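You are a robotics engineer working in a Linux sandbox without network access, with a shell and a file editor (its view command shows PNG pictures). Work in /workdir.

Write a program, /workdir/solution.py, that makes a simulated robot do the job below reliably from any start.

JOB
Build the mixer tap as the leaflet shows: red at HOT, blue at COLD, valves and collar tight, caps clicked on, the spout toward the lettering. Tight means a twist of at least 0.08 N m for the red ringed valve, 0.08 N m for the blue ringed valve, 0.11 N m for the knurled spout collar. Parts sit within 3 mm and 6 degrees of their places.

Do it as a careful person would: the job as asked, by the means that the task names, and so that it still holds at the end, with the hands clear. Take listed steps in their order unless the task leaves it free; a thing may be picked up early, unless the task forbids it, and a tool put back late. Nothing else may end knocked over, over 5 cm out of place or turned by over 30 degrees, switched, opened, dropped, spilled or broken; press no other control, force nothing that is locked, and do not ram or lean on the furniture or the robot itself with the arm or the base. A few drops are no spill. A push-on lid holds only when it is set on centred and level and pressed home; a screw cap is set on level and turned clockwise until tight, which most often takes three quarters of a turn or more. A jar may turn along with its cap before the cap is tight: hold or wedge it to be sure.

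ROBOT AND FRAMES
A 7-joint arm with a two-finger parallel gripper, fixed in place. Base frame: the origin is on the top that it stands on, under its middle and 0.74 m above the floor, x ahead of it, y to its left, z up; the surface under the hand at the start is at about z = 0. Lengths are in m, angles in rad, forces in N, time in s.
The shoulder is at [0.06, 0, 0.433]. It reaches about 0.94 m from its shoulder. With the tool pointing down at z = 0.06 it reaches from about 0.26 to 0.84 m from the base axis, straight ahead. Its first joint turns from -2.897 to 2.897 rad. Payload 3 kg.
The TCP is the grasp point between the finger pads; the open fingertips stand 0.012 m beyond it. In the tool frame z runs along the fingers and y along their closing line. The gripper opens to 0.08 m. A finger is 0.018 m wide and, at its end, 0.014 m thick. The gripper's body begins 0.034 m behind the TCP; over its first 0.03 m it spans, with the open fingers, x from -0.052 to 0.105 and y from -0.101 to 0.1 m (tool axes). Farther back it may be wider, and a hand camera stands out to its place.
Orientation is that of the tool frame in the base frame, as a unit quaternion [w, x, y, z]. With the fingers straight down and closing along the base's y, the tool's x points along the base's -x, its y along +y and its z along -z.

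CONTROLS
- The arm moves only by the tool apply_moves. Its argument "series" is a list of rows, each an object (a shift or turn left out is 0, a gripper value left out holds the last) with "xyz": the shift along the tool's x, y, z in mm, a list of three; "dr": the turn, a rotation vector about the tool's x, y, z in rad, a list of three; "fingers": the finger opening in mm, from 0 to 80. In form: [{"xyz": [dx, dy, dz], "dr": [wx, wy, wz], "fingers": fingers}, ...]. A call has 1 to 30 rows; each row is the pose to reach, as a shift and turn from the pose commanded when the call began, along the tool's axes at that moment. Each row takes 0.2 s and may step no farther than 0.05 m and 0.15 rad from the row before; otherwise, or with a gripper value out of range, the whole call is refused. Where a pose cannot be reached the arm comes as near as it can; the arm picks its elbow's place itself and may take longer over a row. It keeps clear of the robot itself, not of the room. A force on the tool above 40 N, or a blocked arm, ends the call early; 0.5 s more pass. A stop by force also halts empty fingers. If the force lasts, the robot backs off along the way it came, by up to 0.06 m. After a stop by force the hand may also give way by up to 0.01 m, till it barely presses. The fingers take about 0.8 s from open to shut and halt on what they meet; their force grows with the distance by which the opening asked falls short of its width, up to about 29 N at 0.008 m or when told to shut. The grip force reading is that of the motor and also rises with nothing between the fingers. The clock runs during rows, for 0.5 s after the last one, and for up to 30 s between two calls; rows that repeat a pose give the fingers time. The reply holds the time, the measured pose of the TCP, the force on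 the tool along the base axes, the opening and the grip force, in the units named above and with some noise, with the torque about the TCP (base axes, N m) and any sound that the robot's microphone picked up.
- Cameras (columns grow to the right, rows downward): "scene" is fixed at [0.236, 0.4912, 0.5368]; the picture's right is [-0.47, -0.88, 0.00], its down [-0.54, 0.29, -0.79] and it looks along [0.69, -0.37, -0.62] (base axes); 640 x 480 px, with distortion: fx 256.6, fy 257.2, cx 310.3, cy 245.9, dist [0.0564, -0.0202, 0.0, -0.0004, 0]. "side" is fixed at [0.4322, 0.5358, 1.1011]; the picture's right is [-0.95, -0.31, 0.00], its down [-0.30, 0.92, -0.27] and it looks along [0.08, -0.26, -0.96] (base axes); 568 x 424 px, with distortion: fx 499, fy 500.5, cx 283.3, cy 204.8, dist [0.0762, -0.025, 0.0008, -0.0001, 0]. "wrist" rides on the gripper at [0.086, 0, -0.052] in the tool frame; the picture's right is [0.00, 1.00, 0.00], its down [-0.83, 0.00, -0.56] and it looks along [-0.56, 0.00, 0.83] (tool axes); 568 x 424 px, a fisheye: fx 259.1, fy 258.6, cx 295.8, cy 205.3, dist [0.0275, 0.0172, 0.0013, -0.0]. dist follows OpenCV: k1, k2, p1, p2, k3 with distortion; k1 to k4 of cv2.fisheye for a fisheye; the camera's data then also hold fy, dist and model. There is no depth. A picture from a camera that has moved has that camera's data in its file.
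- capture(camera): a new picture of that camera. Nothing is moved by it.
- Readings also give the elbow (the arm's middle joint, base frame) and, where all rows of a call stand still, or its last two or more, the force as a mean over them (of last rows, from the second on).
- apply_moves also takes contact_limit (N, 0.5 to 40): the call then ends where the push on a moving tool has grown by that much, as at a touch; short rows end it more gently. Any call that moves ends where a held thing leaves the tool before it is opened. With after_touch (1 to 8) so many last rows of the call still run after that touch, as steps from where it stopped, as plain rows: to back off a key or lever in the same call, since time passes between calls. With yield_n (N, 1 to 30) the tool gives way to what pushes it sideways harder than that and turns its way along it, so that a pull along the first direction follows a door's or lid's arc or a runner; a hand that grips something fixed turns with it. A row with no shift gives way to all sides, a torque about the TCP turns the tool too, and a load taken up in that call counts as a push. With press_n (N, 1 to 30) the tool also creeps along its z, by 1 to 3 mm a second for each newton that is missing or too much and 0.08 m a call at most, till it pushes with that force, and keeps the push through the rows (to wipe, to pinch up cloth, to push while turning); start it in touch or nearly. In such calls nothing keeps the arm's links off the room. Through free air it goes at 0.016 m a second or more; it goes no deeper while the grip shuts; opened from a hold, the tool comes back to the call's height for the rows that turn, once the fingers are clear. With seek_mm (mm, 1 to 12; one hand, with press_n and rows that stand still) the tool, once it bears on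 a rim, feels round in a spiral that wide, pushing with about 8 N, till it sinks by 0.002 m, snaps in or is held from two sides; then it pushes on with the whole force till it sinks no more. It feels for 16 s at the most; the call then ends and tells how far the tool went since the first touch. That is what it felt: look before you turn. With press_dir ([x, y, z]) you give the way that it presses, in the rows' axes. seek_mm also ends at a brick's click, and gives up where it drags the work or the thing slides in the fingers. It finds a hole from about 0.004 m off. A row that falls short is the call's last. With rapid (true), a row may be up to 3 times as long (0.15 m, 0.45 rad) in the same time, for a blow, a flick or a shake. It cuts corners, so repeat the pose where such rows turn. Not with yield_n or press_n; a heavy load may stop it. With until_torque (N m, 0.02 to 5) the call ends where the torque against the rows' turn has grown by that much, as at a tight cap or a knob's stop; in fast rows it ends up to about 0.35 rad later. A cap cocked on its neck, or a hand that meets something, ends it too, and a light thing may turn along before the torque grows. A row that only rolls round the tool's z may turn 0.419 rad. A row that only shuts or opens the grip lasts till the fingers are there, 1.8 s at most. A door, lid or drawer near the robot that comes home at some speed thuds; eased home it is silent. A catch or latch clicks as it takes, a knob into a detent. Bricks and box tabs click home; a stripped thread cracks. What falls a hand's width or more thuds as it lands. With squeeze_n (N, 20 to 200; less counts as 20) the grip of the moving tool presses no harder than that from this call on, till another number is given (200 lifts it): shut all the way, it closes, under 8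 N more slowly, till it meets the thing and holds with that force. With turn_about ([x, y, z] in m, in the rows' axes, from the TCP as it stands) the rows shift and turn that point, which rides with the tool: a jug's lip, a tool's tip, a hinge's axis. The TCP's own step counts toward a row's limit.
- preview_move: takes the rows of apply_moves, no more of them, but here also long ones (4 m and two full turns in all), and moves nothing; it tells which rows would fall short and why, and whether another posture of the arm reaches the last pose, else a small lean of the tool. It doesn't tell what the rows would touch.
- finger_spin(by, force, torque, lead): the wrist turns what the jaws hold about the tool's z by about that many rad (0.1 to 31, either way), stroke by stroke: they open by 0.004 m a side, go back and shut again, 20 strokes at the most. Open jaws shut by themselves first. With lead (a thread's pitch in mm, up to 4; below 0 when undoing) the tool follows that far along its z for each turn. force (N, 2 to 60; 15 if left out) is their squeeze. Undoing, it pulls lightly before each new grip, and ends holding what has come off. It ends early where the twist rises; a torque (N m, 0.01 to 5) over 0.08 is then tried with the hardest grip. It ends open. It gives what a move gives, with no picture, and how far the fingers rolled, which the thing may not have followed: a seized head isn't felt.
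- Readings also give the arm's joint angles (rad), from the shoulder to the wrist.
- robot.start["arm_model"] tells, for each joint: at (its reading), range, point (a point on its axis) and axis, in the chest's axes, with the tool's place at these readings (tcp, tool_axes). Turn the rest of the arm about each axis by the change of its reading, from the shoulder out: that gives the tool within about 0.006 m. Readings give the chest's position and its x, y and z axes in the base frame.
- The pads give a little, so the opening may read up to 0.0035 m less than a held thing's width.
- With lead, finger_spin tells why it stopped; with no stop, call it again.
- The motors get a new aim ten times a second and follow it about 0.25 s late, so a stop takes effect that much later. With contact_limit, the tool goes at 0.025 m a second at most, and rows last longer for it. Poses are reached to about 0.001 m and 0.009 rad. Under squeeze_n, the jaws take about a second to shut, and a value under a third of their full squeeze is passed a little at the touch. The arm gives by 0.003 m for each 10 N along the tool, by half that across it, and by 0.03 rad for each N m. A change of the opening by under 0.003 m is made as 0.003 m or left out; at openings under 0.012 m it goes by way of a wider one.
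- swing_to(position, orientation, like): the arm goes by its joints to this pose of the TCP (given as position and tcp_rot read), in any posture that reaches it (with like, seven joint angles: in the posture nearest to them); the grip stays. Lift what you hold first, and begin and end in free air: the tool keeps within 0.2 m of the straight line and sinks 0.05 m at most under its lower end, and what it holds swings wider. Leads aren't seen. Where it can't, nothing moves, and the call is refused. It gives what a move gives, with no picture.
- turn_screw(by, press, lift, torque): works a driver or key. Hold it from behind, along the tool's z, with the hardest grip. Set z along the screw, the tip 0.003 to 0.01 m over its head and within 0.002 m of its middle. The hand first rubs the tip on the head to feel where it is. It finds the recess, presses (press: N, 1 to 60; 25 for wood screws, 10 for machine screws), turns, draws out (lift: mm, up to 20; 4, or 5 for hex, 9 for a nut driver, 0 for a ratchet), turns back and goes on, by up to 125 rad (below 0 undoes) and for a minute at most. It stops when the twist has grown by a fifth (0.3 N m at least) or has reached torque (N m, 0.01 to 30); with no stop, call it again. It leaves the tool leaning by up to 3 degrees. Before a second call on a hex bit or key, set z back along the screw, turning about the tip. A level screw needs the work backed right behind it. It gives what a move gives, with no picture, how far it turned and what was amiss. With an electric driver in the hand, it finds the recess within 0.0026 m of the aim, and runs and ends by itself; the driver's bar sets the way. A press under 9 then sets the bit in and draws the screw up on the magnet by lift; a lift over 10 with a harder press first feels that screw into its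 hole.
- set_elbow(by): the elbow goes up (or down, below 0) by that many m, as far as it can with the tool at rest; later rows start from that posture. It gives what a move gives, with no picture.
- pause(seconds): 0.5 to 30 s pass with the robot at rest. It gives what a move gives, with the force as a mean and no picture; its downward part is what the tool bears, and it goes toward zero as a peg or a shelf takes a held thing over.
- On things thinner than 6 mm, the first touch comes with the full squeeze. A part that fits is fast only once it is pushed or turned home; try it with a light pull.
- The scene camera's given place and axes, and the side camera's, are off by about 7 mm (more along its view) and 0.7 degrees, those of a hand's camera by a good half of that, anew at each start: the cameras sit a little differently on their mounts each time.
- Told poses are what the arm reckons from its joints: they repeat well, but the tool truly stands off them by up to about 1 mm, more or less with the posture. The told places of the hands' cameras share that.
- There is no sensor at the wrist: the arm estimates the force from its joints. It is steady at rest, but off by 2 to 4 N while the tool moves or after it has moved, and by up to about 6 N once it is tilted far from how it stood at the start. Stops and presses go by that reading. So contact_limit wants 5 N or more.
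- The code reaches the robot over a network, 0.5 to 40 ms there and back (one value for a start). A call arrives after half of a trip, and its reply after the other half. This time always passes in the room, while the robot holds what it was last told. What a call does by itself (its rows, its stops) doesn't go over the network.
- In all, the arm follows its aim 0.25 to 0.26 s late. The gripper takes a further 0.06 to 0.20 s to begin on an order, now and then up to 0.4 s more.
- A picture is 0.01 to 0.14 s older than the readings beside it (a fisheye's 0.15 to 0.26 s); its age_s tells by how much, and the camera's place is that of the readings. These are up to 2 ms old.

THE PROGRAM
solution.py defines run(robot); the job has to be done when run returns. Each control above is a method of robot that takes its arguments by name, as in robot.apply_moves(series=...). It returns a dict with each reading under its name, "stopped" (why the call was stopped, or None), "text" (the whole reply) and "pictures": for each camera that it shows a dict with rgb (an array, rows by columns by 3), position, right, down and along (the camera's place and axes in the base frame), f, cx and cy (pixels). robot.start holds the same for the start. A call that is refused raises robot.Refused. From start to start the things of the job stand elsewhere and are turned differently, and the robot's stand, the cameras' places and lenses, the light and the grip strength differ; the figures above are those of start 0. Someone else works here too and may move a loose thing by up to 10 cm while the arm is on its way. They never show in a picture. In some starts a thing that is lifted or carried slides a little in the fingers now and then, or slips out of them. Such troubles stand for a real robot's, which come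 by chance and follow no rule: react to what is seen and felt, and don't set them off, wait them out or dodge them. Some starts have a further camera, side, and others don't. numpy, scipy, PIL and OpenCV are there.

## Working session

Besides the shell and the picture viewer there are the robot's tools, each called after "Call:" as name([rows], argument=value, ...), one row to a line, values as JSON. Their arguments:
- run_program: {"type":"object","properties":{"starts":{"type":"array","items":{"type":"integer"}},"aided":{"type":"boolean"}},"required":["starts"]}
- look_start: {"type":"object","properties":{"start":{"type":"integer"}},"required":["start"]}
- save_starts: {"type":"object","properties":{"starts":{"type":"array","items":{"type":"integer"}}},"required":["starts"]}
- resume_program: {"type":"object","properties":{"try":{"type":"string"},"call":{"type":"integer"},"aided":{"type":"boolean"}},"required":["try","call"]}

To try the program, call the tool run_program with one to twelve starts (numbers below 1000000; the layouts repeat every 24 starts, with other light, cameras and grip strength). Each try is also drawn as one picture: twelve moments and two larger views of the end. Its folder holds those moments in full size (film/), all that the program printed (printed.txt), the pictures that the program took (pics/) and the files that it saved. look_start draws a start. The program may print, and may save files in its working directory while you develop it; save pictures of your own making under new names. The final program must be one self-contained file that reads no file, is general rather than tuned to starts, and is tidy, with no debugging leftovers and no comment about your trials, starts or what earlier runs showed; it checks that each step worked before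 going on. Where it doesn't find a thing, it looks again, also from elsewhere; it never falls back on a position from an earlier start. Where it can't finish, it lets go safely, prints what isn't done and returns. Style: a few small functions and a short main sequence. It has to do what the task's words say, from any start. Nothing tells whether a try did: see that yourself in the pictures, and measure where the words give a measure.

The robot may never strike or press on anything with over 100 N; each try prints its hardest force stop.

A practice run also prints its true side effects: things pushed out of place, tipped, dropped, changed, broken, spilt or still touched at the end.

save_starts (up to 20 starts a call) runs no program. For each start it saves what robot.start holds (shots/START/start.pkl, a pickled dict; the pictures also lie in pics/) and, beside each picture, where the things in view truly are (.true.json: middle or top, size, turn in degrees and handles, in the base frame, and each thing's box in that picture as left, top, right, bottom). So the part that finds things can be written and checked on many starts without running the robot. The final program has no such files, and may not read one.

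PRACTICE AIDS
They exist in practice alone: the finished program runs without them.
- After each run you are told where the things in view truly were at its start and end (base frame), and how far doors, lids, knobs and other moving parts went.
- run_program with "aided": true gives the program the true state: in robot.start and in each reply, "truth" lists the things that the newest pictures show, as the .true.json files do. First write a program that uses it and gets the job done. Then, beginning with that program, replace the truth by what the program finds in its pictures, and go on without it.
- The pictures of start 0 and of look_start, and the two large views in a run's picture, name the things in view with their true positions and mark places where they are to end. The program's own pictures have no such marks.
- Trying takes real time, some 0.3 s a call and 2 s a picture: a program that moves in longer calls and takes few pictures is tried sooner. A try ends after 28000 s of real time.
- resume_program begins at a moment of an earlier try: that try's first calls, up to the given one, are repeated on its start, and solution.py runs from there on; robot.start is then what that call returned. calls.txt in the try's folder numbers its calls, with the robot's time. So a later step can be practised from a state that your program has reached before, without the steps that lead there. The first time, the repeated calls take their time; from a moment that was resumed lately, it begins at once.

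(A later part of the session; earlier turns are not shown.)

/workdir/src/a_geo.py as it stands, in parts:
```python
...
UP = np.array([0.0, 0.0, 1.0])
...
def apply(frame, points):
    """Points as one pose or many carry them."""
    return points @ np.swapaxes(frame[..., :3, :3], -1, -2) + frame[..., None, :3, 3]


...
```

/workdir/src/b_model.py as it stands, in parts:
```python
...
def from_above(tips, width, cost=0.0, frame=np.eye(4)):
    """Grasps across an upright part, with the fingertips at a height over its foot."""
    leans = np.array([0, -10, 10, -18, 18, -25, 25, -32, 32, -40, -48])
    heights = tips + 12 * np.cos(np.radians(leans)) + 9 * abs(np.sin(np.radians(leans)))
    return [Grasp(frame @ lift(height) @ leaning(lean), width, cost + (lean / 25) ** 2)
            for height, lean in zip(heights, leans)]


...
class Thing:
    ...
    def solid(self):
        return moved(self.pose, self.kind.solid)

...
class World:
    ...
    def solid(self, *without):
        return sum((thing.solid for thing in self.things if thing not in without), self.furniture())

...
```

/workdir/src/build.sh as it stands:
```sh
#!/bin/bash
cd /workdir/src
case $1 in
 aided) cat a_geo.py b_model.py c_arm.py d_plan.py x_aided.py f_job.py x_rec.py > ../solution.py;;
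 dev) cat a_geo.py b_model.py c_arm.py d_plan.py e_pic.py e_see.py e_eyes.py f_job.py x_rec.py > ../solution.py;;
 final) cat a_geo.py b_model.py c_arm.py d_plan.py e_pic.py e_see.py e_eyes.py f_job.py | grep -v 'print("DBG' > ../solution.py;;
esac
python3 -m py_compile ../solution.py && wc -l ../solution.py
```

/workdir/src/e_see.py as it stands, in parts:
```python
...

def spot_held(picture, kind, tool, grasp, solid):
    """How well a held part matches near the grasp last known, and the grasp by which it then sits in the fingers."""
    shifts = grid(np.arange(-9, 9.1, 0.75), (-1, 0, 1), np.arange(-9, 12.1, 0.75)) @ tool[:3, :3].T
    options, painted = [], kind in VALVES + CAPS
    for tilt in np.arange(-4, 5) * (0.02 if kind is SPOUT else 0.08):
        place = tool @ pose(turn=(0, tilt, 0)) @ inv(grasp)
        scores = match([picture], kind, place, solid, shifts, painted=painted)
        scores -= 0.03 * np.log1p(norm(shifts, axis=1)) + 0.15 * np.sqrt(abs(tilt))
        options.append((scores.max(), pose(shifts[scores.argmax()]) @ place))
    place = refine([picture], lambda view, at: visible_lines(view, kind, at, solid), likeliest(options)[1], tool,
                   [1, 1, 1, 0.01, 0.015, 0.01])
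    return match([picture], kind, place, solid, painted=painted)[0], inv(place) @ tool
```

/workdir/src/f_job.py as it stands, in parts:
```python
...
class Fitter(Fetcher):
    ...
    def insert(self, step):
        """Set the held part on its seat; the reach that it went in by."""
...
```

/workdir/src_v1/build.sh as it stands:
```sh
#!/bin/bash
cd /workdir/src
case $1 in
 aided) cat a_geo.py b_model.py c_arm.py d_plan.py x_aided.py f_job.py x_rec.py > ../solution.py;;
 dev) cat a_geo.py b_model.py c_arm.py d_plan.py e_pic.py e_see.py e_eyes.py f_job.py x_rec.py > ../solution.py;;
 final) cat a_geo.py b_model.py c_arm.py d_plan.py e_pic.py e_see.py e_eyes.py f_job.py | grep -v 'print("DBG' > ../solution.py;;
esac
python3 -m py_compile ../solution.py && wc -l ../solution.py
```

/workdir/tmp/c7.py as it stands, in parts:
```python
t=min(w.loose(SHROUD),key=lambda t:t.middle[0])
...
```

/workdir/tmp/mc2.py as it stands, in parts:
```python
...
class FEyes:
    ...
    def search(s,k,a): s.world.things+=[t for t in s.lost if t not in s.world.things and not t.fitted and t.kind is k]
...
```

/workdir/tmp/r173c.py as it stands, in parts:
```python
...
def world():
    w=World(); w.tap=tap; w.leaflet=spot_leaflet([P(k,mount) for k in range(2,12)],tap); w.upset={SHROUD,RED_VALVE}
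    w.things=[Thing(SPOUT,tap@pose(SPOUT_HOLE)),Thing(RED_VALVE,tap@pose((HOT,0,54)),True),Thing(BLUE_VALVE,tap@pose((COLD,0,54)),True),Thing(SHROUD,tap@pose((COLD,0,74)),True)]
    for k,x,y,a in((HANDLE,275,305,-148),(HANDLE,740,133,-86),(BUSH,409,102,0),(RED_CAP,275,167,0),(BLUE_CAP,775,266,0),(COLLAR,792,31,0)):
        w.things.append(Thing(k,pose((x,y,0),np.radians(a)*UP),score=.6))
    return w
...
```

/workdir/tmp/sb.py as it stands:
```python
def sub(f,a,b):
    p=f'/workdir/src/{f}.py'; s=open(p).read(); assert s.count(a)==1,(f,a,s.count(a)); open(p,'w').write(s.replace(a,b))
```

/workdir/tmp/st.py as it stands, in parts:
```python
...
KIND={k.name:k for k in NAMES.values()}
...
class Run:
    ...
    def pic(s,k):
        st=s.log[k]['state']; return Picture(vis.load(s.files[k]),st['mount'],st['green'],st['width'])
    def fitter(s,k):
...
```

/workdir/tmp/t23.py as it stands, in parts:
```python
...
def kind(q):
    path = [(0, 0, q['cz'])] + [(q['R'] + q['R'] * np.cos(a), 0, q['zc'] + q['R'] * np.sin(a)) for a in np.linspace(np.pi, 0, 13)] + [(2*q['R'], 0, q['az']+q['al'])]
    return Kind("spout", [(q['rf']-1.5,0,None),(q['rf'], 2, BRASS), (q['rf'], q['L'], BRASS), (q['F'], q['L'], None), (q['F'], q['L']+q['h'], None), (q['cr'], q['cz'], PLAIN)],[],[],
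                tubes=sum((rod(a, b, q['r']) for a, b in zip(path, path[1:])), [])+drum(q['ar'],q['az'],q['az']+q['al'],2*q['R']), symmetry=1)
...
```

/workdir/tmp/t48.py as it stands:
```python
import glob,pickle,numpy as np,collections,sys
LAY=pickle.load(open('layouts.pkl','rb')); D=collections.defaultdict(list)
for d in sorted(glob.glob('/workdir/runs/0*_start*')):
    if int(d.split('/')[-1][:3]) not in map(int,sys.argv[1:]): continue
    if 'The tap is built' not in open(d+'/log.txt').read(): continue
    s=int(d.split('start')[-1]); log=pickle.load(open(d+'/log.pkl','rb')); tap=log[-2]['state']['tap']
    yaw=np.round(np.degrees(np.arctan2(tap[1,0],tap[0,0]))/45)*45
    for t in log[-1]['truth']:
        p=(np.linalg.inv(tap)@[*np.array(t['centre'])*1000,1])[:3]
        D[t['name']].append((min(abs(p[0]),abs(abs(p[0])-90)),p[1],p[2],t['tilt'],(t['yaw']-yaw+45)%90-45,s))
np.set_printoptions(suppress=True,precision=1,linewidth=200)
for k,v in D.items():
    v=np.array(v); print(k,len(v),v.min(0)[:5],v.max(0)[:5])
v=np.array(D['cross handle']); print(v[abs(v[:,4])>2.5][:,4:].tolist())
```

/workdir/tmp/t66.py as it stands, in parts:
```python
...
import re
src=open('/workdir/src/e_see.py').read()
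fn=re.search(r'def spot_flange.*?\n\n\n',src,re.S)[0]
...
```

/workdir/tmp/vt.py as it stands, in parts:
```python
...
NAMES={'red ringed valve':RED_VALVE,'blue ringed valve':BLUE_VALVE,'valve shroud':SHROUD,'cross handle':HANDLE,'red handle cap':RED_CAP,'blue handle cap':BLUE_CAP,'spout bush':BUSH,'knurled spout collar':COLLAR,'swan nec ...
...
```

Call:
run_program(starts=[232,233,234,235,236,237,238,239,240,241,251,252], aided=true)

```text
start 232: the program ran to its end; ended at 1021 s after 532 calls; force stops 0; side effects: none; picture: runs/066_start232/film.png
truly, at the start (base frame, m): valve shroud middle [0.223, 0.404, 0.012], turned -21.0 degrees; cross handle middle [0.179, 0.239, 0.009], turned 44.0 degrees; valve shroud middle [0.667, 0.052, 0.012], turned 69.0 degrees; cross handle middle [0.451, 0.113, 0.009], turned 42.0 degrees; spout bush middle [0.313, 0.173, 0.02], turned -40.0 degrees; swan neck spout middle [0.666, 0.405, 0.106], turned 90.0 degrees; red ringed valve middle [0.409, 0.45, 0.011], turned -106.0 degrees; red handle cap middle [0.234, 0.346, 0.007], turned -77.0 degrees; blue ringed valve middle [0.501, 0.486, 0.011], turned -52.0 degrees; blue handle cap middle [0.691, 0.34, 0.007], turned -37.0 degrees; knurled spout collar middle [0.843, 0.251, 0.014], turned 88.0 degrees; leaflet middle [0.275, 0.602, 0.133], turned 3.0 degrees
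truly, at the end (base frame, m): valve shroud middle [0.36, 0.27, 0.086], turned -37.0 degrees; cross handle middle [0.36, 0.27, 0.107], turned 1.0 degrees; valve shroud middle [0.54, 0.27, 0.086], turned 99.0 degrees; cross handle middle [0.54, 0.27, 0.107], turned 89.0 degrees; spout bush middle [0.45, 0.27, 0.07], turned -72.0 degrees; swan neck spout middle [0.45, 0.21, 0.163], turned 0.0 degrees; red ringed valve middle [0.36, 0.27, 0.089], turned 110.0 degrees; red handle cap middle [0.36, 0.27, 0.123], turned -107.0 degrees; blue ringed valve middle [0.54, 0.27, 0.089], turned -134.0 degrees; blue handle cap middle [0.54, 0.27, 0.123], turned -7.0 degrees; knurled spout collar middle [0.45, 0.27, 0.082], turned 47.0 degrees
Trying again: the red valve is not where it was
Trying again: the red valve slipped out of the fingers
Trying again: the collar slipped out of the fingers
The tap is built. | cpu 111

start 233: the program ran to its end; ended at 871 s after 462 calls; force stops 0; side effects: none; picture: runs/066_start233/film.png
truly, at the start (base frame, m): valve shroud middle [0.254, 0.256, 0.012], turned 134.0 degrees; cross handle middle [0.36, 0.143, 0.009], turned 103.0 degrees; valve shroud middle [0.582, 0.126, 0.012], turned 143.0 degrees; cross handle middle [0.501, 0.156, 0.009], turned -72.0 degrees; spout bush middle [0.123, 0.39, 0.02], turned -53.0 degrees; swan neck spout middle [0.716, 0.455, 0.106], turned 90.0 degrees; red ringed valve middle [0.46, 0.455, 0.051], turned 0.0 degrees; red handle cap middle [0.21, 0.4, 0.007], turned -170.0 degrees; blue ringed valve middle [0.536, 0.552, 0.011], turned -176.0 degrees; blue handle cap middle [0.736, 0.299, 0.007], turned 54.0 degrees; knurled spout collar middle [0.815, 0.148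, 0.014], turned -175.0 degrees; leaflet middle [0.295, 0.626, 0.133], turned 11.0 degrees
truly, at the end (base frame, m): valve shroud middle [0.411, 0.32, 0.086], turned 134.0 degrees; cross handle middle [0.41, 0.32, 0.107], turned 90.0 degrees; valve shroud middle [0.59, 0.319, 0.086], turned 173.0 degrees; cross handle middle [0.59, 0.32, 0.107], turned -88.0 degrees; spout bush middle [0.5, 0.32, 0.07], turned -169.0 degrees; swan neck spout middle [0.501, 0.26, 0.163], turned 1.0 degrees; red ringed valve middle [0.41, 0.32, 0.089], turned 47.0 degrees; red handle cap middle [0.41, 0.32, 0.123], turned 175.0 degrees; blue ringed valve middle [0.59, 0.32, 0.089], turned -177.0 degrees; blue handle cap middle [0.59, 0.32, 0.123], turned 100.0 degrees; knurled spout collar middle [0.5, 0.32, 0.082], turned -100.0 degrees
The tap is built. | cpu 75

start 234: the program ran to its end; ended at 919 s after 479 calls; force stops 0; side effects: none; picture: runs/066_start234/film.png
truly, at the start (base frame, m): valve shroud middle [0.22, 0.729, 0.012], turned 143.0 degrees; cross handle middle [0.083, 0.789, 0.009], turned -78.0 degrees; valve shroud middle [0.34, 0.067, 0.012], turned 123.0 degrees; cross handle middle [0.129, 0.516, 0.009], turned -53.0 degrees; spout bush middle [0.42, 0.662, 0.02], turned 166.0 degrees; swan neck spout middle [0.455, 0.284, 0.106], turned 0.0 degrees; red ringed valve middle [0.404, 0.51, 0.011], turned 179.0 degrees; red handle cap middle [0.373, 0.751, 0.007], turned -94.0 degrees; blue ringed valve middle [0.418, 0.474, 0.026], turned -71.0 degrees; blue handle cap middle [0.407, 0.259, 0.007], turned -113.0 degrees; knurled spout collar middle [0.286, 0.218, 0.014], turned 30.0 degrees; leaflet middle [0.646,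 0.659, 0.133], turned -89.0 degrees
truly, at the end (base frame, m): valve shroud middle [0.321, 0.59, 0.086], turned 158.0 degrees; cross handle middle [0.32, 0.59, 0.107], turned -88.0 degrees; valve shroud middle [0.32, 0.41, 0.086], turned 168.0 degrees; cross handle middle [0.32, 0.41, 0.107], turned -91.0 degrees; spout bush middle [0.321, 0.5, 0.07], turned -150.0 degrees; swan neck spout middle [0.259, 0.499, 0.162], turned -90.0 degrees; red ringed valve middle [0.32, 0.59, 0.089], turned -14.0 degrees; red handle cap middle [0.32, 0.59, 0.123], turned -64.0 degrees; blue ringed valve middle [0.32, 0.41, 0.089], turned 75.0 degrees; blue handle cap middle [0.32, 0.41, 0.123], turned -98.0 degrees; knurled spout collar middle [0.32, 0.5, 0.082], turned 60.0 degrees
The tap is built. | cpu 90

start 235: the program ran to its end; ended at 1011 s after 504 calls; force stops 0; side effects: none; picture: runs/066_start235/film.png
truly, at the start (base frame, m): valve shroud middle [0.43, 0.733, 0.012], turned -120.0 degrees; cross handle middle [0.242, 0.672, 0.009], turned -32.0 degrees; valve shroud middle [0.185, 0.388, 0.012], turned 127.0 degrees; cross handle middle [0.227, 0.078, 0.009], turned -3.0 degrees; spout bush middle [0.171, 0.536, 0.02], turned -33.0 degrees; swan neck spout middle [0.455, 0.184, 0.106], turned 0.0 degrees; red ringed valve middle [0.406, 0.4, 0.011], turned 3.0 degrees; red handle cap middle [0.397, 0.673, 0.007], turned -137.0 degrees; blue ringed valve middle [0.503, 0.31, 0.011], turned 162.0 degrees; blue handle cap middle [0.285, 0.156, 0.007], turned 8.0 degrees; knurled spout collar middle [0.363, -0.048, 0.014], turned 107.0 degrees; leaflet middle [0.623, 0.601, 0.133], turned -76.0 degrees
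truly, at the end (base frame, m): valve shroud middle [0.32, 0.489, 0.086], turned 105.0 degrees; cross handle middle [0.32, 0.489, 0.107], turned 0.0 degrees; valve shroud middle [0.32, 0.31, 0.086], turned 82.0 degrees; cross handle middle [0.32, 0.31, 0.107], turned 0.0 degrees; spout bush middle [0.321, 0.4, 0.071], turned -90.0 degrees; swan neck spout middle [0.259, 0.4, 0.162], turned -90.0 degrees; red ringed valve middle [0.32, 0.49, 0.089], turned -45.0 degrees; red handle cap middle [0.32, 0.49, 0.123], turned -92.0 degrees; blue ringed valve middle [0.32, 0.31, 0.089], turned -106.0 degrees; blue handle cap middle [0.32, 0.31, 0.123], turned 23.0 degrees; knurled spout collar middle [0.32, 0.4, 0.082], turned 152.0 degrees
Trying again: the red valve slipped out of the fingers
The tap is built. | cpu 110

start 236: the program ran to its end; ended at 885 s after 480 calls; force stops 0; side effects: none; picture: runs/066_start236/film.png
truly, at the start (base frame, m): valve shroud middle [0.15, 0.422, 0.012], turned -51.0 degrees; cross handle middle [0.25, 0.144, 0.009], turned 133.0 degrees; valve shroud middle [0.671, 0.15, 0.012], turned -162.0 degrees; cross handle middle [0.447, 0.074, 0.009], turned 72.0 degrees; spout bush middle [0.351, 0.223, 0.02], turned -114.0 degrees; swan neck spout middle [0.616, 0.455, 0.106], turned 90.0 degrees; red ringed valve middle [0.36, 0.404, 0.011], turned 87.0 degrees; red handle cap middle [0.057, 0.35, 0.007], turned 85.0 degrees; blue ringed valve middle [0.426, 0.414, 0.011], turned -92.0 degrees; blue handle cap middle [0.652, 0.308, 0.007], turned -159.0 degrees; knurled spout collar middle [0.74, 0.291, 0.014], turned 98.0 degrees; leaflet middle [0.385, 0.614, 0.133], turned -6.0 degrees
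truly, at the end (base frame, m): valve shroud middle [0.309, 0.32, 0.086], turned -96.0 degrees; cross handle middle [0.31, 0.32, 0.107], turned 180.0 degrees; valve shroud middle [0.489, 0.32, 0.086], turned -117.0 degrees; cross handle middle [0.49, 0.32, 0.107], turned 88.0 degrees; spout bush middle [0.4, 0.32, 0.07], turned -128.0 degrees; swan neck spout middle [0.399, 0.26, 0.163], turned -1.0 degrees; red ringed valve middle [0.31, 0.32, 0.089], turned 32.0 degrees; red handle cap middle [0.31, 0.32, 0.123], turned 70.0 degrees; blue ringed valve middle [0.49, 0.32, 0.089], turned -104.0 degrees; blue handle cap middle [0.49, 0.32, 0.123], turned -174.0 degrees; knurled spout collar middle [0.4, 0.32, 0.082], turned 100.0 degrees; leaflet middle [0.385, 0.614, 0.133], turned -6.0 degrees
The tap is built. | cpu 77

start 237: the program ran to its end; ended at 873 s after 451 calls; force stops 0; side effects: none; picture: runs/066_start237/film.png
truly, at the start (base frame, m): valve shroud middle [0.831, 0.299, 0.012], turned 106.0 degrees; cross handle middle [0.616, 0.377, 0.009], turned 33.0 degrees; valve shroud middle [0.522, 0.345, 0.012], turned 44.0 degrees; cross handle middle [0.373, -0.151, 0.009], turned -28.0 degrees; spout bush middle [0.786, 0.254, 0.02], turned 79.0 degrees; swan neck spout middle [0.522, -0.05, 0.106], turned -45.0 degrees; red ringed valve middle [0.74, 0.103, 0.011], turned 134.0 degrees; red handle cap middle [0.758, 0.199, 0.007], turned 108.0 degrees; blue ringed valve middle [0.609, 0.107, 0.011], turned 135.0 degrees; blue handle cap middle [0.445, 0.035, 0.007], turned -12.0 degrees; knurled spout collar middle [0.246, 0.215, 0.014], turned 144.0 degrees
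truly, at the end (base frame, m): valve shroud middle [0.644, 0.262, 0.086], turned 91.0 degrees; cross handle middle [0.644, 0.262, 0.107], turned -47.0 degrees; valve shroud middle [0.517, 0.135, 0.086], turned -1.0 degrees; cross handle middle [0.516, 0.135, 0.107], turned 46.0 degrees; spout bush middle [0.58, 0.198, 0.07], turned 108.0 degrees; swan neck spout middle [0.536, 0.24, 0.163], turned -134.0 degrees; red ringed valve middle [0.643, 0.262, 0.089], turned 16.0 degrees; red handle cap middle [0.643, 0.262, 0.123], turned 138.0 degrees; blue ringed valve middle [0.516, 0.134, 0.089], turned -90.0 degrees; blue handle cap middle [0.516, 0.134, 0.123], turned -12.0 degrees; knurled spout collar middle [0.58, 0.198, 0.082], turned 98.0 degrees
The tap is built. | cpu 82

start 238: the program ran to its end; ended at 1009 s after 551 calls; force stops 0; side effects: none; picture: runs/066_start238/film.png
truly, at the start (base frame, m): valve shroud middle [0.654, 0.333, 0.012], turned 117.0 degrees; cross handle middle [0.756, 0.133, 0.009], turned -47.0 degrees; valve shroud middle [0.444, 0.136, 0.012], turned -159.0 degrees; cross handle middle [0.295, -0.013, 0.009], turned 5.0 degrees; spout bush middle [0.52, 0.264, 0.02], turned 157.0 degrees; swan neck spout middle [0.487, -0.156, 0.106], turned -45.0 degrees; red ringed valve middle [0.63, 0.05, 0.011], turned -63.0 degrees; red handle cap middle [0.678, 0.271, 0.007], turned 39.0 degrees; blue ringed valve middle [0.638, -0.068, 0.011], turned 128.0 degrees; blue handle cap middle [0.454, -0.09, 0.007], turned 78.0 degrees; knurled spout collar middle [0.364, -0.119, 0.014], turned -8.0 degrees
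truly, at the end (base frame, m): valve shroud middle [0.609, 0.155, 0.086], turned 132.0 degrees; cross handle middle [0.608, 0.156, 0.107], turned -45.0 degrees; valve shroud middle [0.481, 0.029, 0.086], turned -159.0 degrees; cross handle middle [0.481, 0.029, 0.107], turned 44.0 degrees; spout bush middle [0.545, 0.092, 0.07], turned 92.0 degrees; swan neck spout middle [0.502, 0.135, 0.163], turned -135.0 degrees; red ringed valve middle [0.608, 0.156, 0.089], turned -15.0 degrees; red handle cap middle [0.608, 0.156, 0.123], turned 9.0 degrees; blue ringed valve middle [0.481, 0.028, 0.089], turned -90.0 degrees; blue handle cap middle [0.481, 0.028, 0.123], turned -176.0 degrees; knurled spout collar middle [0.544, 0.092, 0.082], turned -9.0 degrees
The tap is built. | cpu 90

start 239: the program ran to its end; ended at 925 s after 496 calls; force stops 0; side effects: none; picture: runs/066_start239/film.png
truly, at the start (base frame, m): valve shroud middle [0.355, 0.147, 0.012], turned 172.0 degrees; cross handle middle [0.21, 0.195, 0.009], turned 71.0 degrees; valve shroud middle [0.781, 0.316, 0.012], turned -84.0 degrees; cross handle middle [0.52, 0.076, 0.009], turned -23.0 degrees; spout bush middle [0.42, 0.422, 0.02], turned 177.0 degrees; swan neck spout middle [0.766, 0.405, 0.106], turned 90.0 degrees; red ringed valve middle [0.49, 0.465, 0.011], turned 93.0 degrees; red handle cap middle [0.299, 0.312, 0.007], turned 21.0 degrees; blue ringed valve middle [0.572, 0.445, 0.011], turned -90.0 degrees; blue handle cap middle [0.716, 0.357, 0.007], turned 110.0 degrees; knurled spout collar middle [0.804, 0.164, 0.014], turned 180.0 degrees
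truly, at the end (base frame, m): valve shroud middle [0.46, 0.27, 0.086], turned -173.0 degrees; cross handle middle [0.46, 0.27, 0.107], turned 89.0 degrees; valve shroud middle [0.64, 0.27, 0.086], turned -39.0 degrees; cross handle middle [0.64, 0.27, 0.107], turned -91.0 degrees; spout bush middle [0.55, 0.27, 0.07], turned 126.0 degrees; swan neck spout middle [0.551, 0.209, 0.163], turned 1.0 degrees; red ringed valve middle [0.46, 0.27, 0.089], turned 0.0 degrees; red handle cap middle [0.46, 0.27, 0.123], turned 7.0 degrees; blue ringed valve middle [0.64, 0.27, 0.089], turned -165.0 degrees; blue handle cap middle [0.64, 0.27, 0.123], turned 95.0 degrees; knurled spout collar middle [0.55, 0.27, 0.082], turned 150.0 degrees
The tap is built. | cpu 83

start 240: the program ran to its end; ended at 890 s after 467 calls; force stops 0; side effects: none; picture: runs/066_start240/film.png
truly, at the start (base frame, m): valve shroud middle [0.819, 0.31, 0.012], turned -178.0 degrees; cross handle middle [0.708, 0.453, 0.009], turned 49.0 degrees; valve shroud middle [0.316, 0.303, 0.012], turned -147.0 degrees; cross handle middle [0.381, 0.237, 0.009], turned 45.0 degrees; spout bush middle [0.459, 0.339, 0.02], turned -56.0 degrees; swan neck spout middle [0.522, -0.05, 0.106], turned -45.0 degrees; red ringed valve middle [0.735, 0.102, 0.011], turned -57.0 degrees; red handle cap middle [0.726, 0.382, 0.007], turned -12.0 degrees; blue ringed valve middle [0.631, 0.118, 0.011], turned -40.0 degrees; blue handle cap middle [0.415, -0.009, 0.007], turned -33.0 degrees; knurled spout collar middle [0.435, -0.167, 0.014], turned 111.0 degrees
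truly, at the end (base frame, m): valve shroud middle [0.643, 0.261, 0.086], turned 152.0 degrees; cross handle middle [0.643, 0.262, 0.107], turned 43.0 degrees; valve shroud middle [0.517, 0.134, 0.086], turned -147.0 degrees; cross handle middle [0.517, 0.135, 0.107], turned 46.0 degrees; spout bush middle [0.58, 0.198, 0.071], turned -74.0 degrees; swan neck spout middle [0.537, 0.241, 0.162], turned -135.0 degrees; red ringed valve middle [0.643, 0.262, 0.089], turned 14.0 degrees; red handle cap middle [0.643, 0.262, 0.123], turned 3.0 degrees; blue ringed valve middle [0.516, 0.134, 0.089], turned 46.0 degrees; blue handle cap middle [0.516, 0.134, 0.123], turned -17.0 degrees; knurled spout collar middle [0.58, 0.198, 0.082], turned -155.0 degrees
The tap is built. | cpu 80

start 241: the program ran to its end; ended at 943 s after 483 calls; force stops 0; side effects: none; picture: runs/066_start241/film.png
truly, at the start (base frame, m): valve shroud middle [0.524, 0.169, 0.012], turned 124.0 degrees; cross handle middle [0.521, -0.006, 0.009], turned 56.0 degrees; valve shroud middle [0.583, 0.556, 0.012], turned 102.0 degrees; cross handle middle [0.649, 0.272, 0.009], turned 119.0 degrees; spout bush middle [0.334, 0.095, 0.02], turned 143.0 degrees; swan neck spout middle [0.468, 0.545, 0.106], turned 135.0 degrees; red ringed valve middle [0.388, 0.395, 0.011], turned -32.0 degrees; red handle cap middle [0.267, 0.078, 0.007], turned 152.0 degrees; blue ringed valve middle [0.429, 0.44, 0.011], turned -20.0 degrees; blue handle cap middle [0.57, 0.478, 0.007], turned 1.0 degrees; knurled spout collar middle [0.725, 0.439, 0.014], turned -168.0 degrees
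truly, at the end (base frame, m): valve shroud middle [0.346, 0.234, 0.086], turned 169.0 degrees; cross handle middle [0.346, 0.234, 0.107], turned 134.0 degrees; valve shroud middle [0.474, 0.361, 0.086], turned 162.0 degrees; cross handle middle [0.474, 0.361, 0.107], turned 135.0 degrees; spout bush middle [0.41, 0.297, 0.071], turned 171.0 degrees; swan neck spout middle [0.453, 0.254, 0.163], turned 45.0 degrees; red ringed valve middle [0.347, 0.233, 0.089], turned -134.0 degrees; red handle cap middle [0.347, 0.233, 0.123], turned -179.0 degrees; blue ringed valve middle [0.474, 0.361, 0.089], turned -105.0 degrees; blue handle cap middle [0.474, 0.361, 0.123], turned 46.0 degrees; knurled spout collar middle [0.41, 0.297, 0.082], turned 75.0 degrees; leaflet middle [0.139, 0.469, 0.133], turned 51.0 degrees
The tap is built. | cpu 95

start 251: the program ran to its end; ended at 1059 s after 574 calls; force stops 1, the hardest at 40 N; side effects: none; picture: runs/066_start251/film.png
truly, at the start (base frame, m): valve shroud middle [0.16, 0.534, 0.012], turned 166.0 degrees; cross handle middle [0.343, 0.631, 0.009], turned 57.0 degrees; valve shroud middle [0.163, 0.376, 0.012], turned -138.0 degrees; cross handle middle [0.186, 0.102, 0.009], turned 134.0 degrees; spout bush middle [0.276, 0.749, 0.02], turned 54.0 degrees; swan neck spout middle [0.455, 0.084, 0.106], turned 0.0 degrees; red ringed valve middle [0.507, 0.331, 0.011], turned -150.0 degrees; red handle cap middle [0.303, 0.531, 0.007], turned 13.0 degrees; blue ringed valve middle [0.501, 0.292, 0.011], turned -159.0 degrees; blue handle cap middle [0.3, 0.069, 0.007], turned -29.0 degrees; knurled spout collar middle [0.245, -0.033, 0.014], turned 137.0 degrees; leaflet middle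 [0.66, 0.441, 0.133], turned -86.0 degrees
truly, at the end (base frame, m): valve shroud middle [0.321, 0.39, 0.086], turned 136.0 degrees; cross handle middle [0.321, 0.39, 0.107], turned 91.0 degrees; valve shroud middle [0.32, 0.21, 0.086], turned -124.0 degrees; cross handle middle [0.32, 0.21, 0.107], turned 179.0 degrees; spout bush middle [0.321, 0.3, 0.07], turned 61.0 degrees; swan neck spout middle [0.259, 0.299, 0.162], turned -89.0 degrees; red ringed valve middle [0.32, 0.39, 0.089], turned 45.0 degrees; red handle cap middle [0.32, 0.39, 0.123], turned 13.0 degrees; blue ringed valve middle [0.32, 0.21, 0.089], turned 172.0 degrees; blue handle cap middle [0.32, 0.21, 0.123], turned 0.0 degrees; knurled spout collar middle [0.32, 0.3, 0.082], turned -148.0 degrees
Trying again: the red valve slipped out of the fingers
Trying again: the bush does not go on
The tap is built. | cpu 101

start 252: the program ran to its end; ended at 1268 s after 682 calls; force stops 1, the hardest at 40 N; side effects: none; picture: runs/066_start252/film.png
truly, at the start (base frame, m): valve shroud middle [0.25, 0.021, 0.012], turned -132.0 degrees; cross handle middle [0.236, -0.064, 0.009], turned -167.0 degrees; valve shroud middle [0.704, 0.296, 0.012], turned 167.0 degrees; cross handle middle [0.621, 0.036, 0.009], turned -92.0 degrees; spout bush middle [0.248, 0.274, 0.02], turned 164.0 degrees; swan neck spout middle [0.566, 0.305, 0.106], turned 90.0 degrees; red ringed valve middle [0.355, 0.262, 0.011], turned 112.0 degrees; red handle cap middle [0.15, 0.232, 0.007], turned -156.0 degrees; blue ringed valve middle [0.394, 0.261, 0.035], turned 99.0 degrees; blue handle cap middle [0.63, 0.127, 0.007], turned -35.0 degrees; knurled spout collar middle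 [0.748, 0.091, 0.014], turned -140.0 degrees; leaflet middle [0.277, 0.51, 0.133], turned 1.0 degrees
truly, at the end (base frame, m): valve shroud middle [0.26, 0.17, 0.086], turned -103.0 degrees; cross handle middle [0.26, 0.17, 0.107], turned -90.0 degrees; valve shroud middle [0.44, 0.169, 0.086], turned -118.0 degrees; cross handle middle [0.44, 0.17, 0.107], turned -89.0 degrees; spout bush middle [0.35, 0.171, 0.07], turned 120.0 degrees; swan neck spout middle [0.351, 0.109, 0.162], turned 0.0 degrees; red ringed valve middle [0.26, 0.17, 0.089], turned -14.0 degrees; red handle cap middle [0.26, 0.17, 0.123], turned 158.0 degrees; blue ringed valve middle [0.44, 0.17, 0.089], turned 43.0 degrees; blue handle cap middle [0.44, 0.17, 0.123], turned 25.0 degrees; knurled spout collar middle [0.35, 0.17, 0.082], turned -65.0 degrees
Trying again: the fingers did not get round the red valve
Trying again: the fingers did not get round the red valve
Trying again: the handle is not where it was
The tap is built. | cpu 164
```

```bash
cd /workdir/tmp; grep -A34 "== bush" ../runs/066_start251/log.txt | cut -c1-135 | grep -v "DBG aim" | head -48; echo; grep -B3 -A1 "passed its limit" ../runs/066_start251/log.txt ../runs/066_start252/log.txt | cut -c20-170; echo; grep -A32 "== red valve" ../runs/066_start252/log.txt | cut -c1-135 | head -44
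```

```text
DBG == bush 702.3
[72]DBG found bush 0.81 [275. 749.  20.] 0
DBG plan 0.5 inf
[73]DBG refit bush 0.82 [-0.  -0.7  0. ]
DBG grip bush 23.6 25 cost 0.5 tilt 10 [ 1.3  1.3  0.   0.9 -0.3  0.8  1.2]
[74]DBG hand 0.68 [ 0.6 -0.9 -0.5] [0.  0.2 0. ]
[75]DBG hand 0.67 [ 0.1  0.9 -0.5] [ 0.1 -0.4 -0. ]
DBG foot [-0.3 -0.5 29.4] tilt 10 [ 0.7  0.4  0.   2.8 -0.2 -0.2 -0.1]
[76]DBG hand 0.67 [ 0.1  0.2 -0.4] [ 0.1 -0.4 -0. ]
[77]DBG hand 0.66 [ 0.2 -0.1  0.5] [ 0.1 -0.  -0. ]
DBG foot [-0.4 -0.1 29.4] tilt 9 [ 0.7  0.4  0.1  2.8 -0.2 -0.1 -0.1]
DBG event apply_moves call 403 747.2 None stopped in row 8: it sank and bears again, or is held from two sides; the commanded pose i [3
DBG seek [-1.5 -0.2 -0.5]
[78]DBG hand 0.61 [-8.5 -0.   6.1] [-0.   0.3  0. ]
[79]DBG hand 0.67 [ 8.5 -0.1 -6.5] [-0.1 -0.3  0. ]
[80]DBG hand 0.66 [-0.1  0.4 -0.2] [-0.1 -0.1  0. ]
DBG foot [ 0.3  0.2 30.5] tilt 9 [ 0.8  0.4  0.   2.8 -0.2 -0.1 -0. ]
DBG event apply_moves call 423 768.9 None stopped in row 8: it sank and bears again, or is held from two sides; the commanded pose i [3
DBG seek [-2.  -0.4  0.1]
[81]DBG hand 0.59 [-8.7 -0.1  6.2] [ 0.  -0.1  0. ]
[82]DBG hand 0.67 [ 7.8 -0.  -5.9] [ 0.1  0.5 -0. ]
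Trying again: the bush does not go on
[83]DBG hand 0.64 [0.6 0.5 2.4] [-0.2 -0.4  0. ]
DBG laid bush [119. 460.  20.] 1 0.9
DBG == bush 786.9
[84][85]DBG found bush 0.84 [119. 462.  20.] 0
DBG plan 0.2 inf
DBG elbow 107 53
[86]DBG refit bush 0.71 [ 0.4 -0.   0. ]
DBG grip bush 24.0 25 cost 0.2 tilt 0 [ 1.3  0.7  0.1  2.3 -0.6  0.1 -2. ]
[87]DBG hand 0.63 [0.  0.2 0.2] [ 0.1 -0.2  0. ]
[88]DBG hand 0.64 [ 0.5  0.4 -0.2] [-0.1  0.3  0. ]
DBG foot [ 0.6  0.  -1.1] tilt 1 [ 0.8  0.5  0.   2.6 -0.2  0.1 -1.6]
[89]DBG hand 0.61 [-0.5 -0.1  0.3] [ 0.1  0.1 -0. ]
DBG height -1.0 0.7
DBG == collar 827.1
[91]DBG found collar 0.66 [244. -34.  16.] 0
DBG plan 1.9 inf
[92]DBG refit collar 0.66 [0.2 0.2 0. ]
DBG grip collar 41.6 42 cost 1.9 tilt 25 [-0.2  0.6  0.1  2.9  0.2  0.1 -0.1]
[93]DBG hand 0.68 [ 0.6 -0.3  0. ] [-0.   0.5 -0. ]
[94]DBG hand 0.63 [ 0.3  0.8 -0.5] [ 0.  -0.3  0. ]
DBG foot [-0.2  0.5  1. ] tilt 25 [ 0.5  0.5  0.3  2.4 -0.4  0.7  0.1]
[95]DBG hand 0.65 [0.6 0.2 0. ] [-0.1  0.8 -0. ]
DBG spin 10.996 5 None 69.6 [0.8 0.4 0.  2.7 0.1 0.  0.6]
DBG spin 7.592 5 the twist at the wrist rose to the torque asked for 68.3 [ 0.8  0.4  0.   2.6 -0.4  0.1 -0.1]
DBG height 0.0 0.64
DBG == spout 965.3

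1/log.txt-[54]DBG found handle 0.72 [185. 102.   9.] 0
1/log.txt-DBG plan 3.8 inf
1/log.txt-[55]DBG refit handle 0.67 [0.3 0.1 0. ]
1/log.txt:DBG event apply_moves call 288 606.4 None stopped in row 2: the force on the tool passed its limit at 40 N (the readings are from af [189. 10
1/log.txt-DBG grip handle 24.0 29 cost 3.8 tilt 40 [0.1 0.7 0.2 2.8 0.3 0.3 0.1]

2/log.txt-DBG plan inf inf
2/log.txt-DBG slide plan 5.8
2/log.txt-[18]DBG refit red valve 0.56 [-0.2 -0.2  0. ]
2/log.txt:DBG event apply_moves call 89 215.9 None stopped in row 9: the force on the tool passed its limit at 40 N (the readings are from af [359. 260
2/log.txt-DBG slid [12.1  0.8  0.3] [11.6  0.1  0. ]

DBG == red valve at HOT 194.6
[17]DBG found red valve 0.56 [347. 260.  10.] 0
DBG plan inf inf
DBG slide plan 5.8
[18]DBG refit red valve 0.56 [-0.2 -0.2  0. ]
DBG event apply_moves call 89 215.9 None stopped in row 9: the force on the tool passed its limit at 40 N (the readings are from af [35
DBG slid [12.1  0.8  0.3] [11.6  0.1  0. ]
[19]DBG gone red valve [356. 260.  10.] 0.04
DBG new red valve [353. 260.  10.] 0.61
DBG found red valve 0.04 [356. 260.  10.] 0
[20]DBG found red valve 0.6 [353. 260.  10.] 0
DBG plan inf inf
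DBG slide plan 7.2
[21]DBG refit red valve 0.5 [0.5 0.  0. ]
DBG slid [ 0.4 -0.1  0.2] [-0.  -0.1  0. ]
[22][23]DBG found red valve 0.47 [353. 261.  10.] 0
DBG plan inf 7.7
DBG slide plan 5.6
[24]DBG refit red valve 0.46 [ 0.1 -0.4  0. ]
DBG slid [-0.2  0.9  0.1] [-0.6  0.   0. ]
[25][26]DBG found red valve 0.37 [352. 260.  10.] 0
DBG search glance red valve
[27]DBG new red valve [353. 260.  10.] 0.42
[28][29]DBG found red valve 0.6 [353. 260.  10.] 0
DBG plan inf inf
DBG slide plan 3.6
[30]DBG refit red valve 0.49 [0.5 0.1 0. ]
DBG slid [20.   0.6  0.1] [25.  -0.1  0. ]
[31]DBG gone red valve [378. 260.  10.] 0.0
DBG new red valve [360. 262.  10.] 0.6
DBG found red valve 0.0 [378. 260.  10.] 0
[32][33]DBG found red valve 0.61 [360. 262.  10.] 0
DBG plan inf 7.6
--
DBG == red valve at HOT 389.8
[38][39]DBG found red valve 0.62 [361. 262.  10.] 0
DBG plan inf 6.3
DBG slide plan 5.5
[40]DBG refit red valve 0.58 [-0.1  0.6  0. ]
DBG grip red valve 39.4 69 cost 6.3 tilt 15 [ 1.1  0.7 -0.3  2.4  0.   0.2 -0.7]
Trying again: the fingers did not get round the red valve
DBG == red valve at HOT 422.3
[41]DBG gone red valve [361. 262.  10.] 0.0
DBG new red valve [376. 266.  10.] 0.54
```

```bash
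cd /workdir/tmp; python3 - <<'EOF'
from sb import sub
sub('b_model','from_above(2.5, 29) + from_above(5, 29, 0.5))','from_above(2.5, 29)[:5] + from_above(5, 29, 0.5))')
EOF
cat > t69.py <<'EOF'
from st import *
import re
src=open('/workdir/src/e_see.py').read()+'\n\n\n'
fn=re.search(r'def spot_held.*?\n\n\n',src,re.S)[0]
g=dict(vt.__dict__)
exec(fn.replace('0.03 * np.log1p(norm(shifts, axis=1))','0.03 * np.log1p(norm(shifts, axis=1)) + 0.008 * norm(shifts[:, :2], axis=1)'),g); new=g['spot_held']
INV={k.name:n for n,k in NAMES.items()}
out=[]
for d in sorted(sum((glob.glob(f'/workdir/runs/{r}*') for r in sys.argv[1:]),[])):
    R=Run(d.split('/')[-1]); txt=open(d+'/log.txt').read()
    big={int(m[1]) for m in re.finditer(r'\[(\d+)\]DBG hand \S+ \[([^\]]*)\]',txt) if norm(np.array(m[2].split(),float))>2.5}
    for k in sorted(big):
        l=R.log[k]; st=l['state']
        if not st or st['held'] in (None,'spout') or R.files[k] is None: continue
        F=R.fitter(k); kind=KIND[st['held']]; p=R.pic(k)
        T=[t for t in l['truth'] or [] if t['name']==INV[kind.name]]
        if not T: continue
        res=[]
        for f in (spot_held,new):
            s,gr=f(p,kind,st['tool'],st['grasp'],F.world.solid()); c=apply(st['tool']@inv(gr),kind.height/2*UP[None])[0]
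            res.append((round(float(s),2),round(float(min(norm(c-1000*np.array(t['centre'])) for t in T)),1)))
        c=apply(st['tool']@inv(st['grasp']),kind.height/2*UP[None])[0]
        e0=round(float(min(norm(c-1000*np.array(t['centre'])) for t in T)),1)
        if abs(res[0][1]-res[1][1])>1 or res[0][1]>3: print(d[-12:],k,kind.name,l['tag'][1],'before',e0,res)
        out.append((res[0][1],res[1][1]))
print(len(out),(np.array(out)>3).sum(0))
EOF
python3 t69.py 05[3-7] 06[0156] 2>&1 | tail -50
```

```text
056_start143 19 blue valve insert before 1.6 [(0.23, 10.7), (0.0, 2.9)]
056_start148 18 red valve insert before 1.4 [(0.67, 3.2), (0.67, 3.2)]
056_start152 31 blue valve take before 1.5 [(0.48, 8.5), (0.4, 1.8)]
057_start153 82 bush lower_onto before 1.5 [(0.62, 6.3), (0.57, 2.0)]
057_start163 99 bush lower_onto before 2.9 [(0.6, 7.2), (0.53, 3.1)]
057_start163 100 bush line_up before 7.3 [(0.61, 3.9), (0.61, 3.9)]
060_start187 18 red valve set_aside before 3.0 [(0.6, 0.2), (0.59, 2.5)]
061_start184 68 blue cap line_up before 3.1 [(0.57, 2.6), (0.54, 1.0)]
065_start222 80 bush take before 1.1 [(0.58, 3.2), (0.58, 1.4)]
065_start227 76 bush lower_onto before 0.9 [(0.64, 7.7), (0.59, 1.1)]
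065_start228 45 handle take before 58.3 [(0.39, 57.6), (0.35, 66.6)]
065_start228 46 handle line_up before 276.4 [(0.39, 263.9), (0.31, 282.7)]
065_start228 47 handle lower_onto before 254.1 [(0.23, 251.3), (0.22, 251.9)]
065_start228 65 handle lower_onto before 1.1 [(0.36, 8.4), (0.31, 3.9)]
065_start229 31 blue valve take before 1.2 [(0.61, 1.7), (0.59, 0.4)]
066_start238 78 bush lower_onto before 2.5 [(0.6, 8.0), (0.57, 2.6)]
066_start238 79 bush line_up before 8.1 [(0.58, 5.9), (0.58, 5.9)]
066_start238 80 bush line_up before 6.1 [(0.66, 3.4), (0.65, 3.8)]
066_start251 78 bush lower_onto before 2.5 [(0.61, 8.2), (0.57, 4.6)]
066_start251 79 bush line_up before 7.8 [(0.67, 3.1), (0.68, 3.6)]
066_start251 81 bush lower_onto before 3.1 [(0.59, 7.6), (0.52, 3.2)]
066_start251 82 bush line_up before 7.4 [(0.67, 2.2), (0.67, 3.3)]
58 [18 13]
```

```bash
cd /workdir/tmp; python3 - <<'EOF'
from sb import sub
sub('e_see','''        scores -= 0.03 * np.log1p(norm(shifts, axis=1)) + 0.15 * np.sqrt(abs(tilt))
''','''        scores -= doubts + 0.15 * np.sqrt(abs(tilt))
''')
sub('e_see','''    options, painted = [], kind in VALVES + CAPS
''','''    doubts = 0.03 * np.log1p(norm(shifts, axis=1)) + 0.008 * norm(shifts[:, :2], axis=1)    # it mostly slides up or down
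    options, painted = [], kind in VALVES + CAPS
''')
EOF
cd ..; src/build.sh final; python3 tmp/lint.py; awk 'length>120' solution.py; grep -h "Trying again" runs/06[0156]*/log.txt | sed 's/.*Trying again: //; s/red \|blue //' | sort | uniq -c | sort -rn; cd tmp; python3 t48.py 65 66
```

```text
2127 ../solution.py
[(19, 'rake'), (19, 'searches'), (20, 'fallen_spouts'), (20, 'match'), (21, 'best_spot'), (22, 'spot_leaflet'), (24, 'build'), (27, 'best_reach')] 206
[1432] False []
    doubts = 0.03 * np.log1p(norm(shifts, axis=1)) + 0.008 * norm(shifts[:, :2], axis=1)    # it mostly slides up or down
      8 there is no room to grip the shroud
      6 there is no room to grip the collar
      6 the valve slipped out of the fingers
      4 the valve is not where it was
      3 the shroud is not where it was
      3 the bush slipped out of the fingers
      2 the handle slipped out of the fingers
      2 the handle is not where it was
      2 the fingers did not get round the valve
      1 there is no room to grip the valve
      1 there is no room to grip the cap
      1 the spout slipped out of the fingers
      1 the shroud slipped out of the fingers
      1 the handle at HOT is not home
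      1 the fingertips did not come down on the cap
      1 the fingers did not get round the handle
      1 the fingers did not get round the collar
      1 the fingers did not get round the cap
      1 the collar slipped out of the fingers
      1 the bush does not go on
valve shroud 48 [  0.1  -1.6  86.    0.  -44. ] [ 1.6  2.4 86.   0.  44. ]
cross handle 48 [  0.1  -1.8 107.    0.   -3. ] [  2.3   2.2 107.    0.    3. ]
spout bush 24 [  0.   -0.6  70.    1.  -43. ] [ 1.6  2.4 71.   1.  36. ]
swan neck spout 24 [  0.1 -61.7 162.    4.   -2. ] [  2.4 -59.1 163.    5.    1. ]
red ringed valve 24 [  0.1  -1.5  89.    0.  -45. ] [ 1.6  1.2 89.   0.  32. ]
red handle cap 24 [  0.1  -1.5 123.    0.  -44. ] [  1.6   1.2 123.    0.   44. ]
blue ringed valve 24 [  0.1  -1.6  89.    0.  -45. ] [ 1.6  1.7 89.   0.  44. ]
blue handle cap 24 [  0.1  -1.6 123.    0.  -41. ] [  1.6   1.7 123.    0.   43. ]
knurled spout collar 24 [  0.   -1.6  82.    0.  -45. ] [ 1.6  1.4 82.   0.  40. ]
leaflet 2 [ 14.7 293.4 133.    0.   -6. ] [ 19.1 312.9 133.    0.    6. ]
[[3.0, 224.0], [3.0, 224.0], [-3.0, 226.0]]
```

```bash
cd /workdir; python3 - <<'EOF'
import sys; sys.path.insert(0,'tmp')
from sb import sub
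sub('e_see',"0.008 * norm(shifts[:, :2], axis=1)    # it mostly slides up or down","0.008 * norm(shifts[:, :2], axis=1)     # it slides up or down")
EOF
```

```text
(no output)
```

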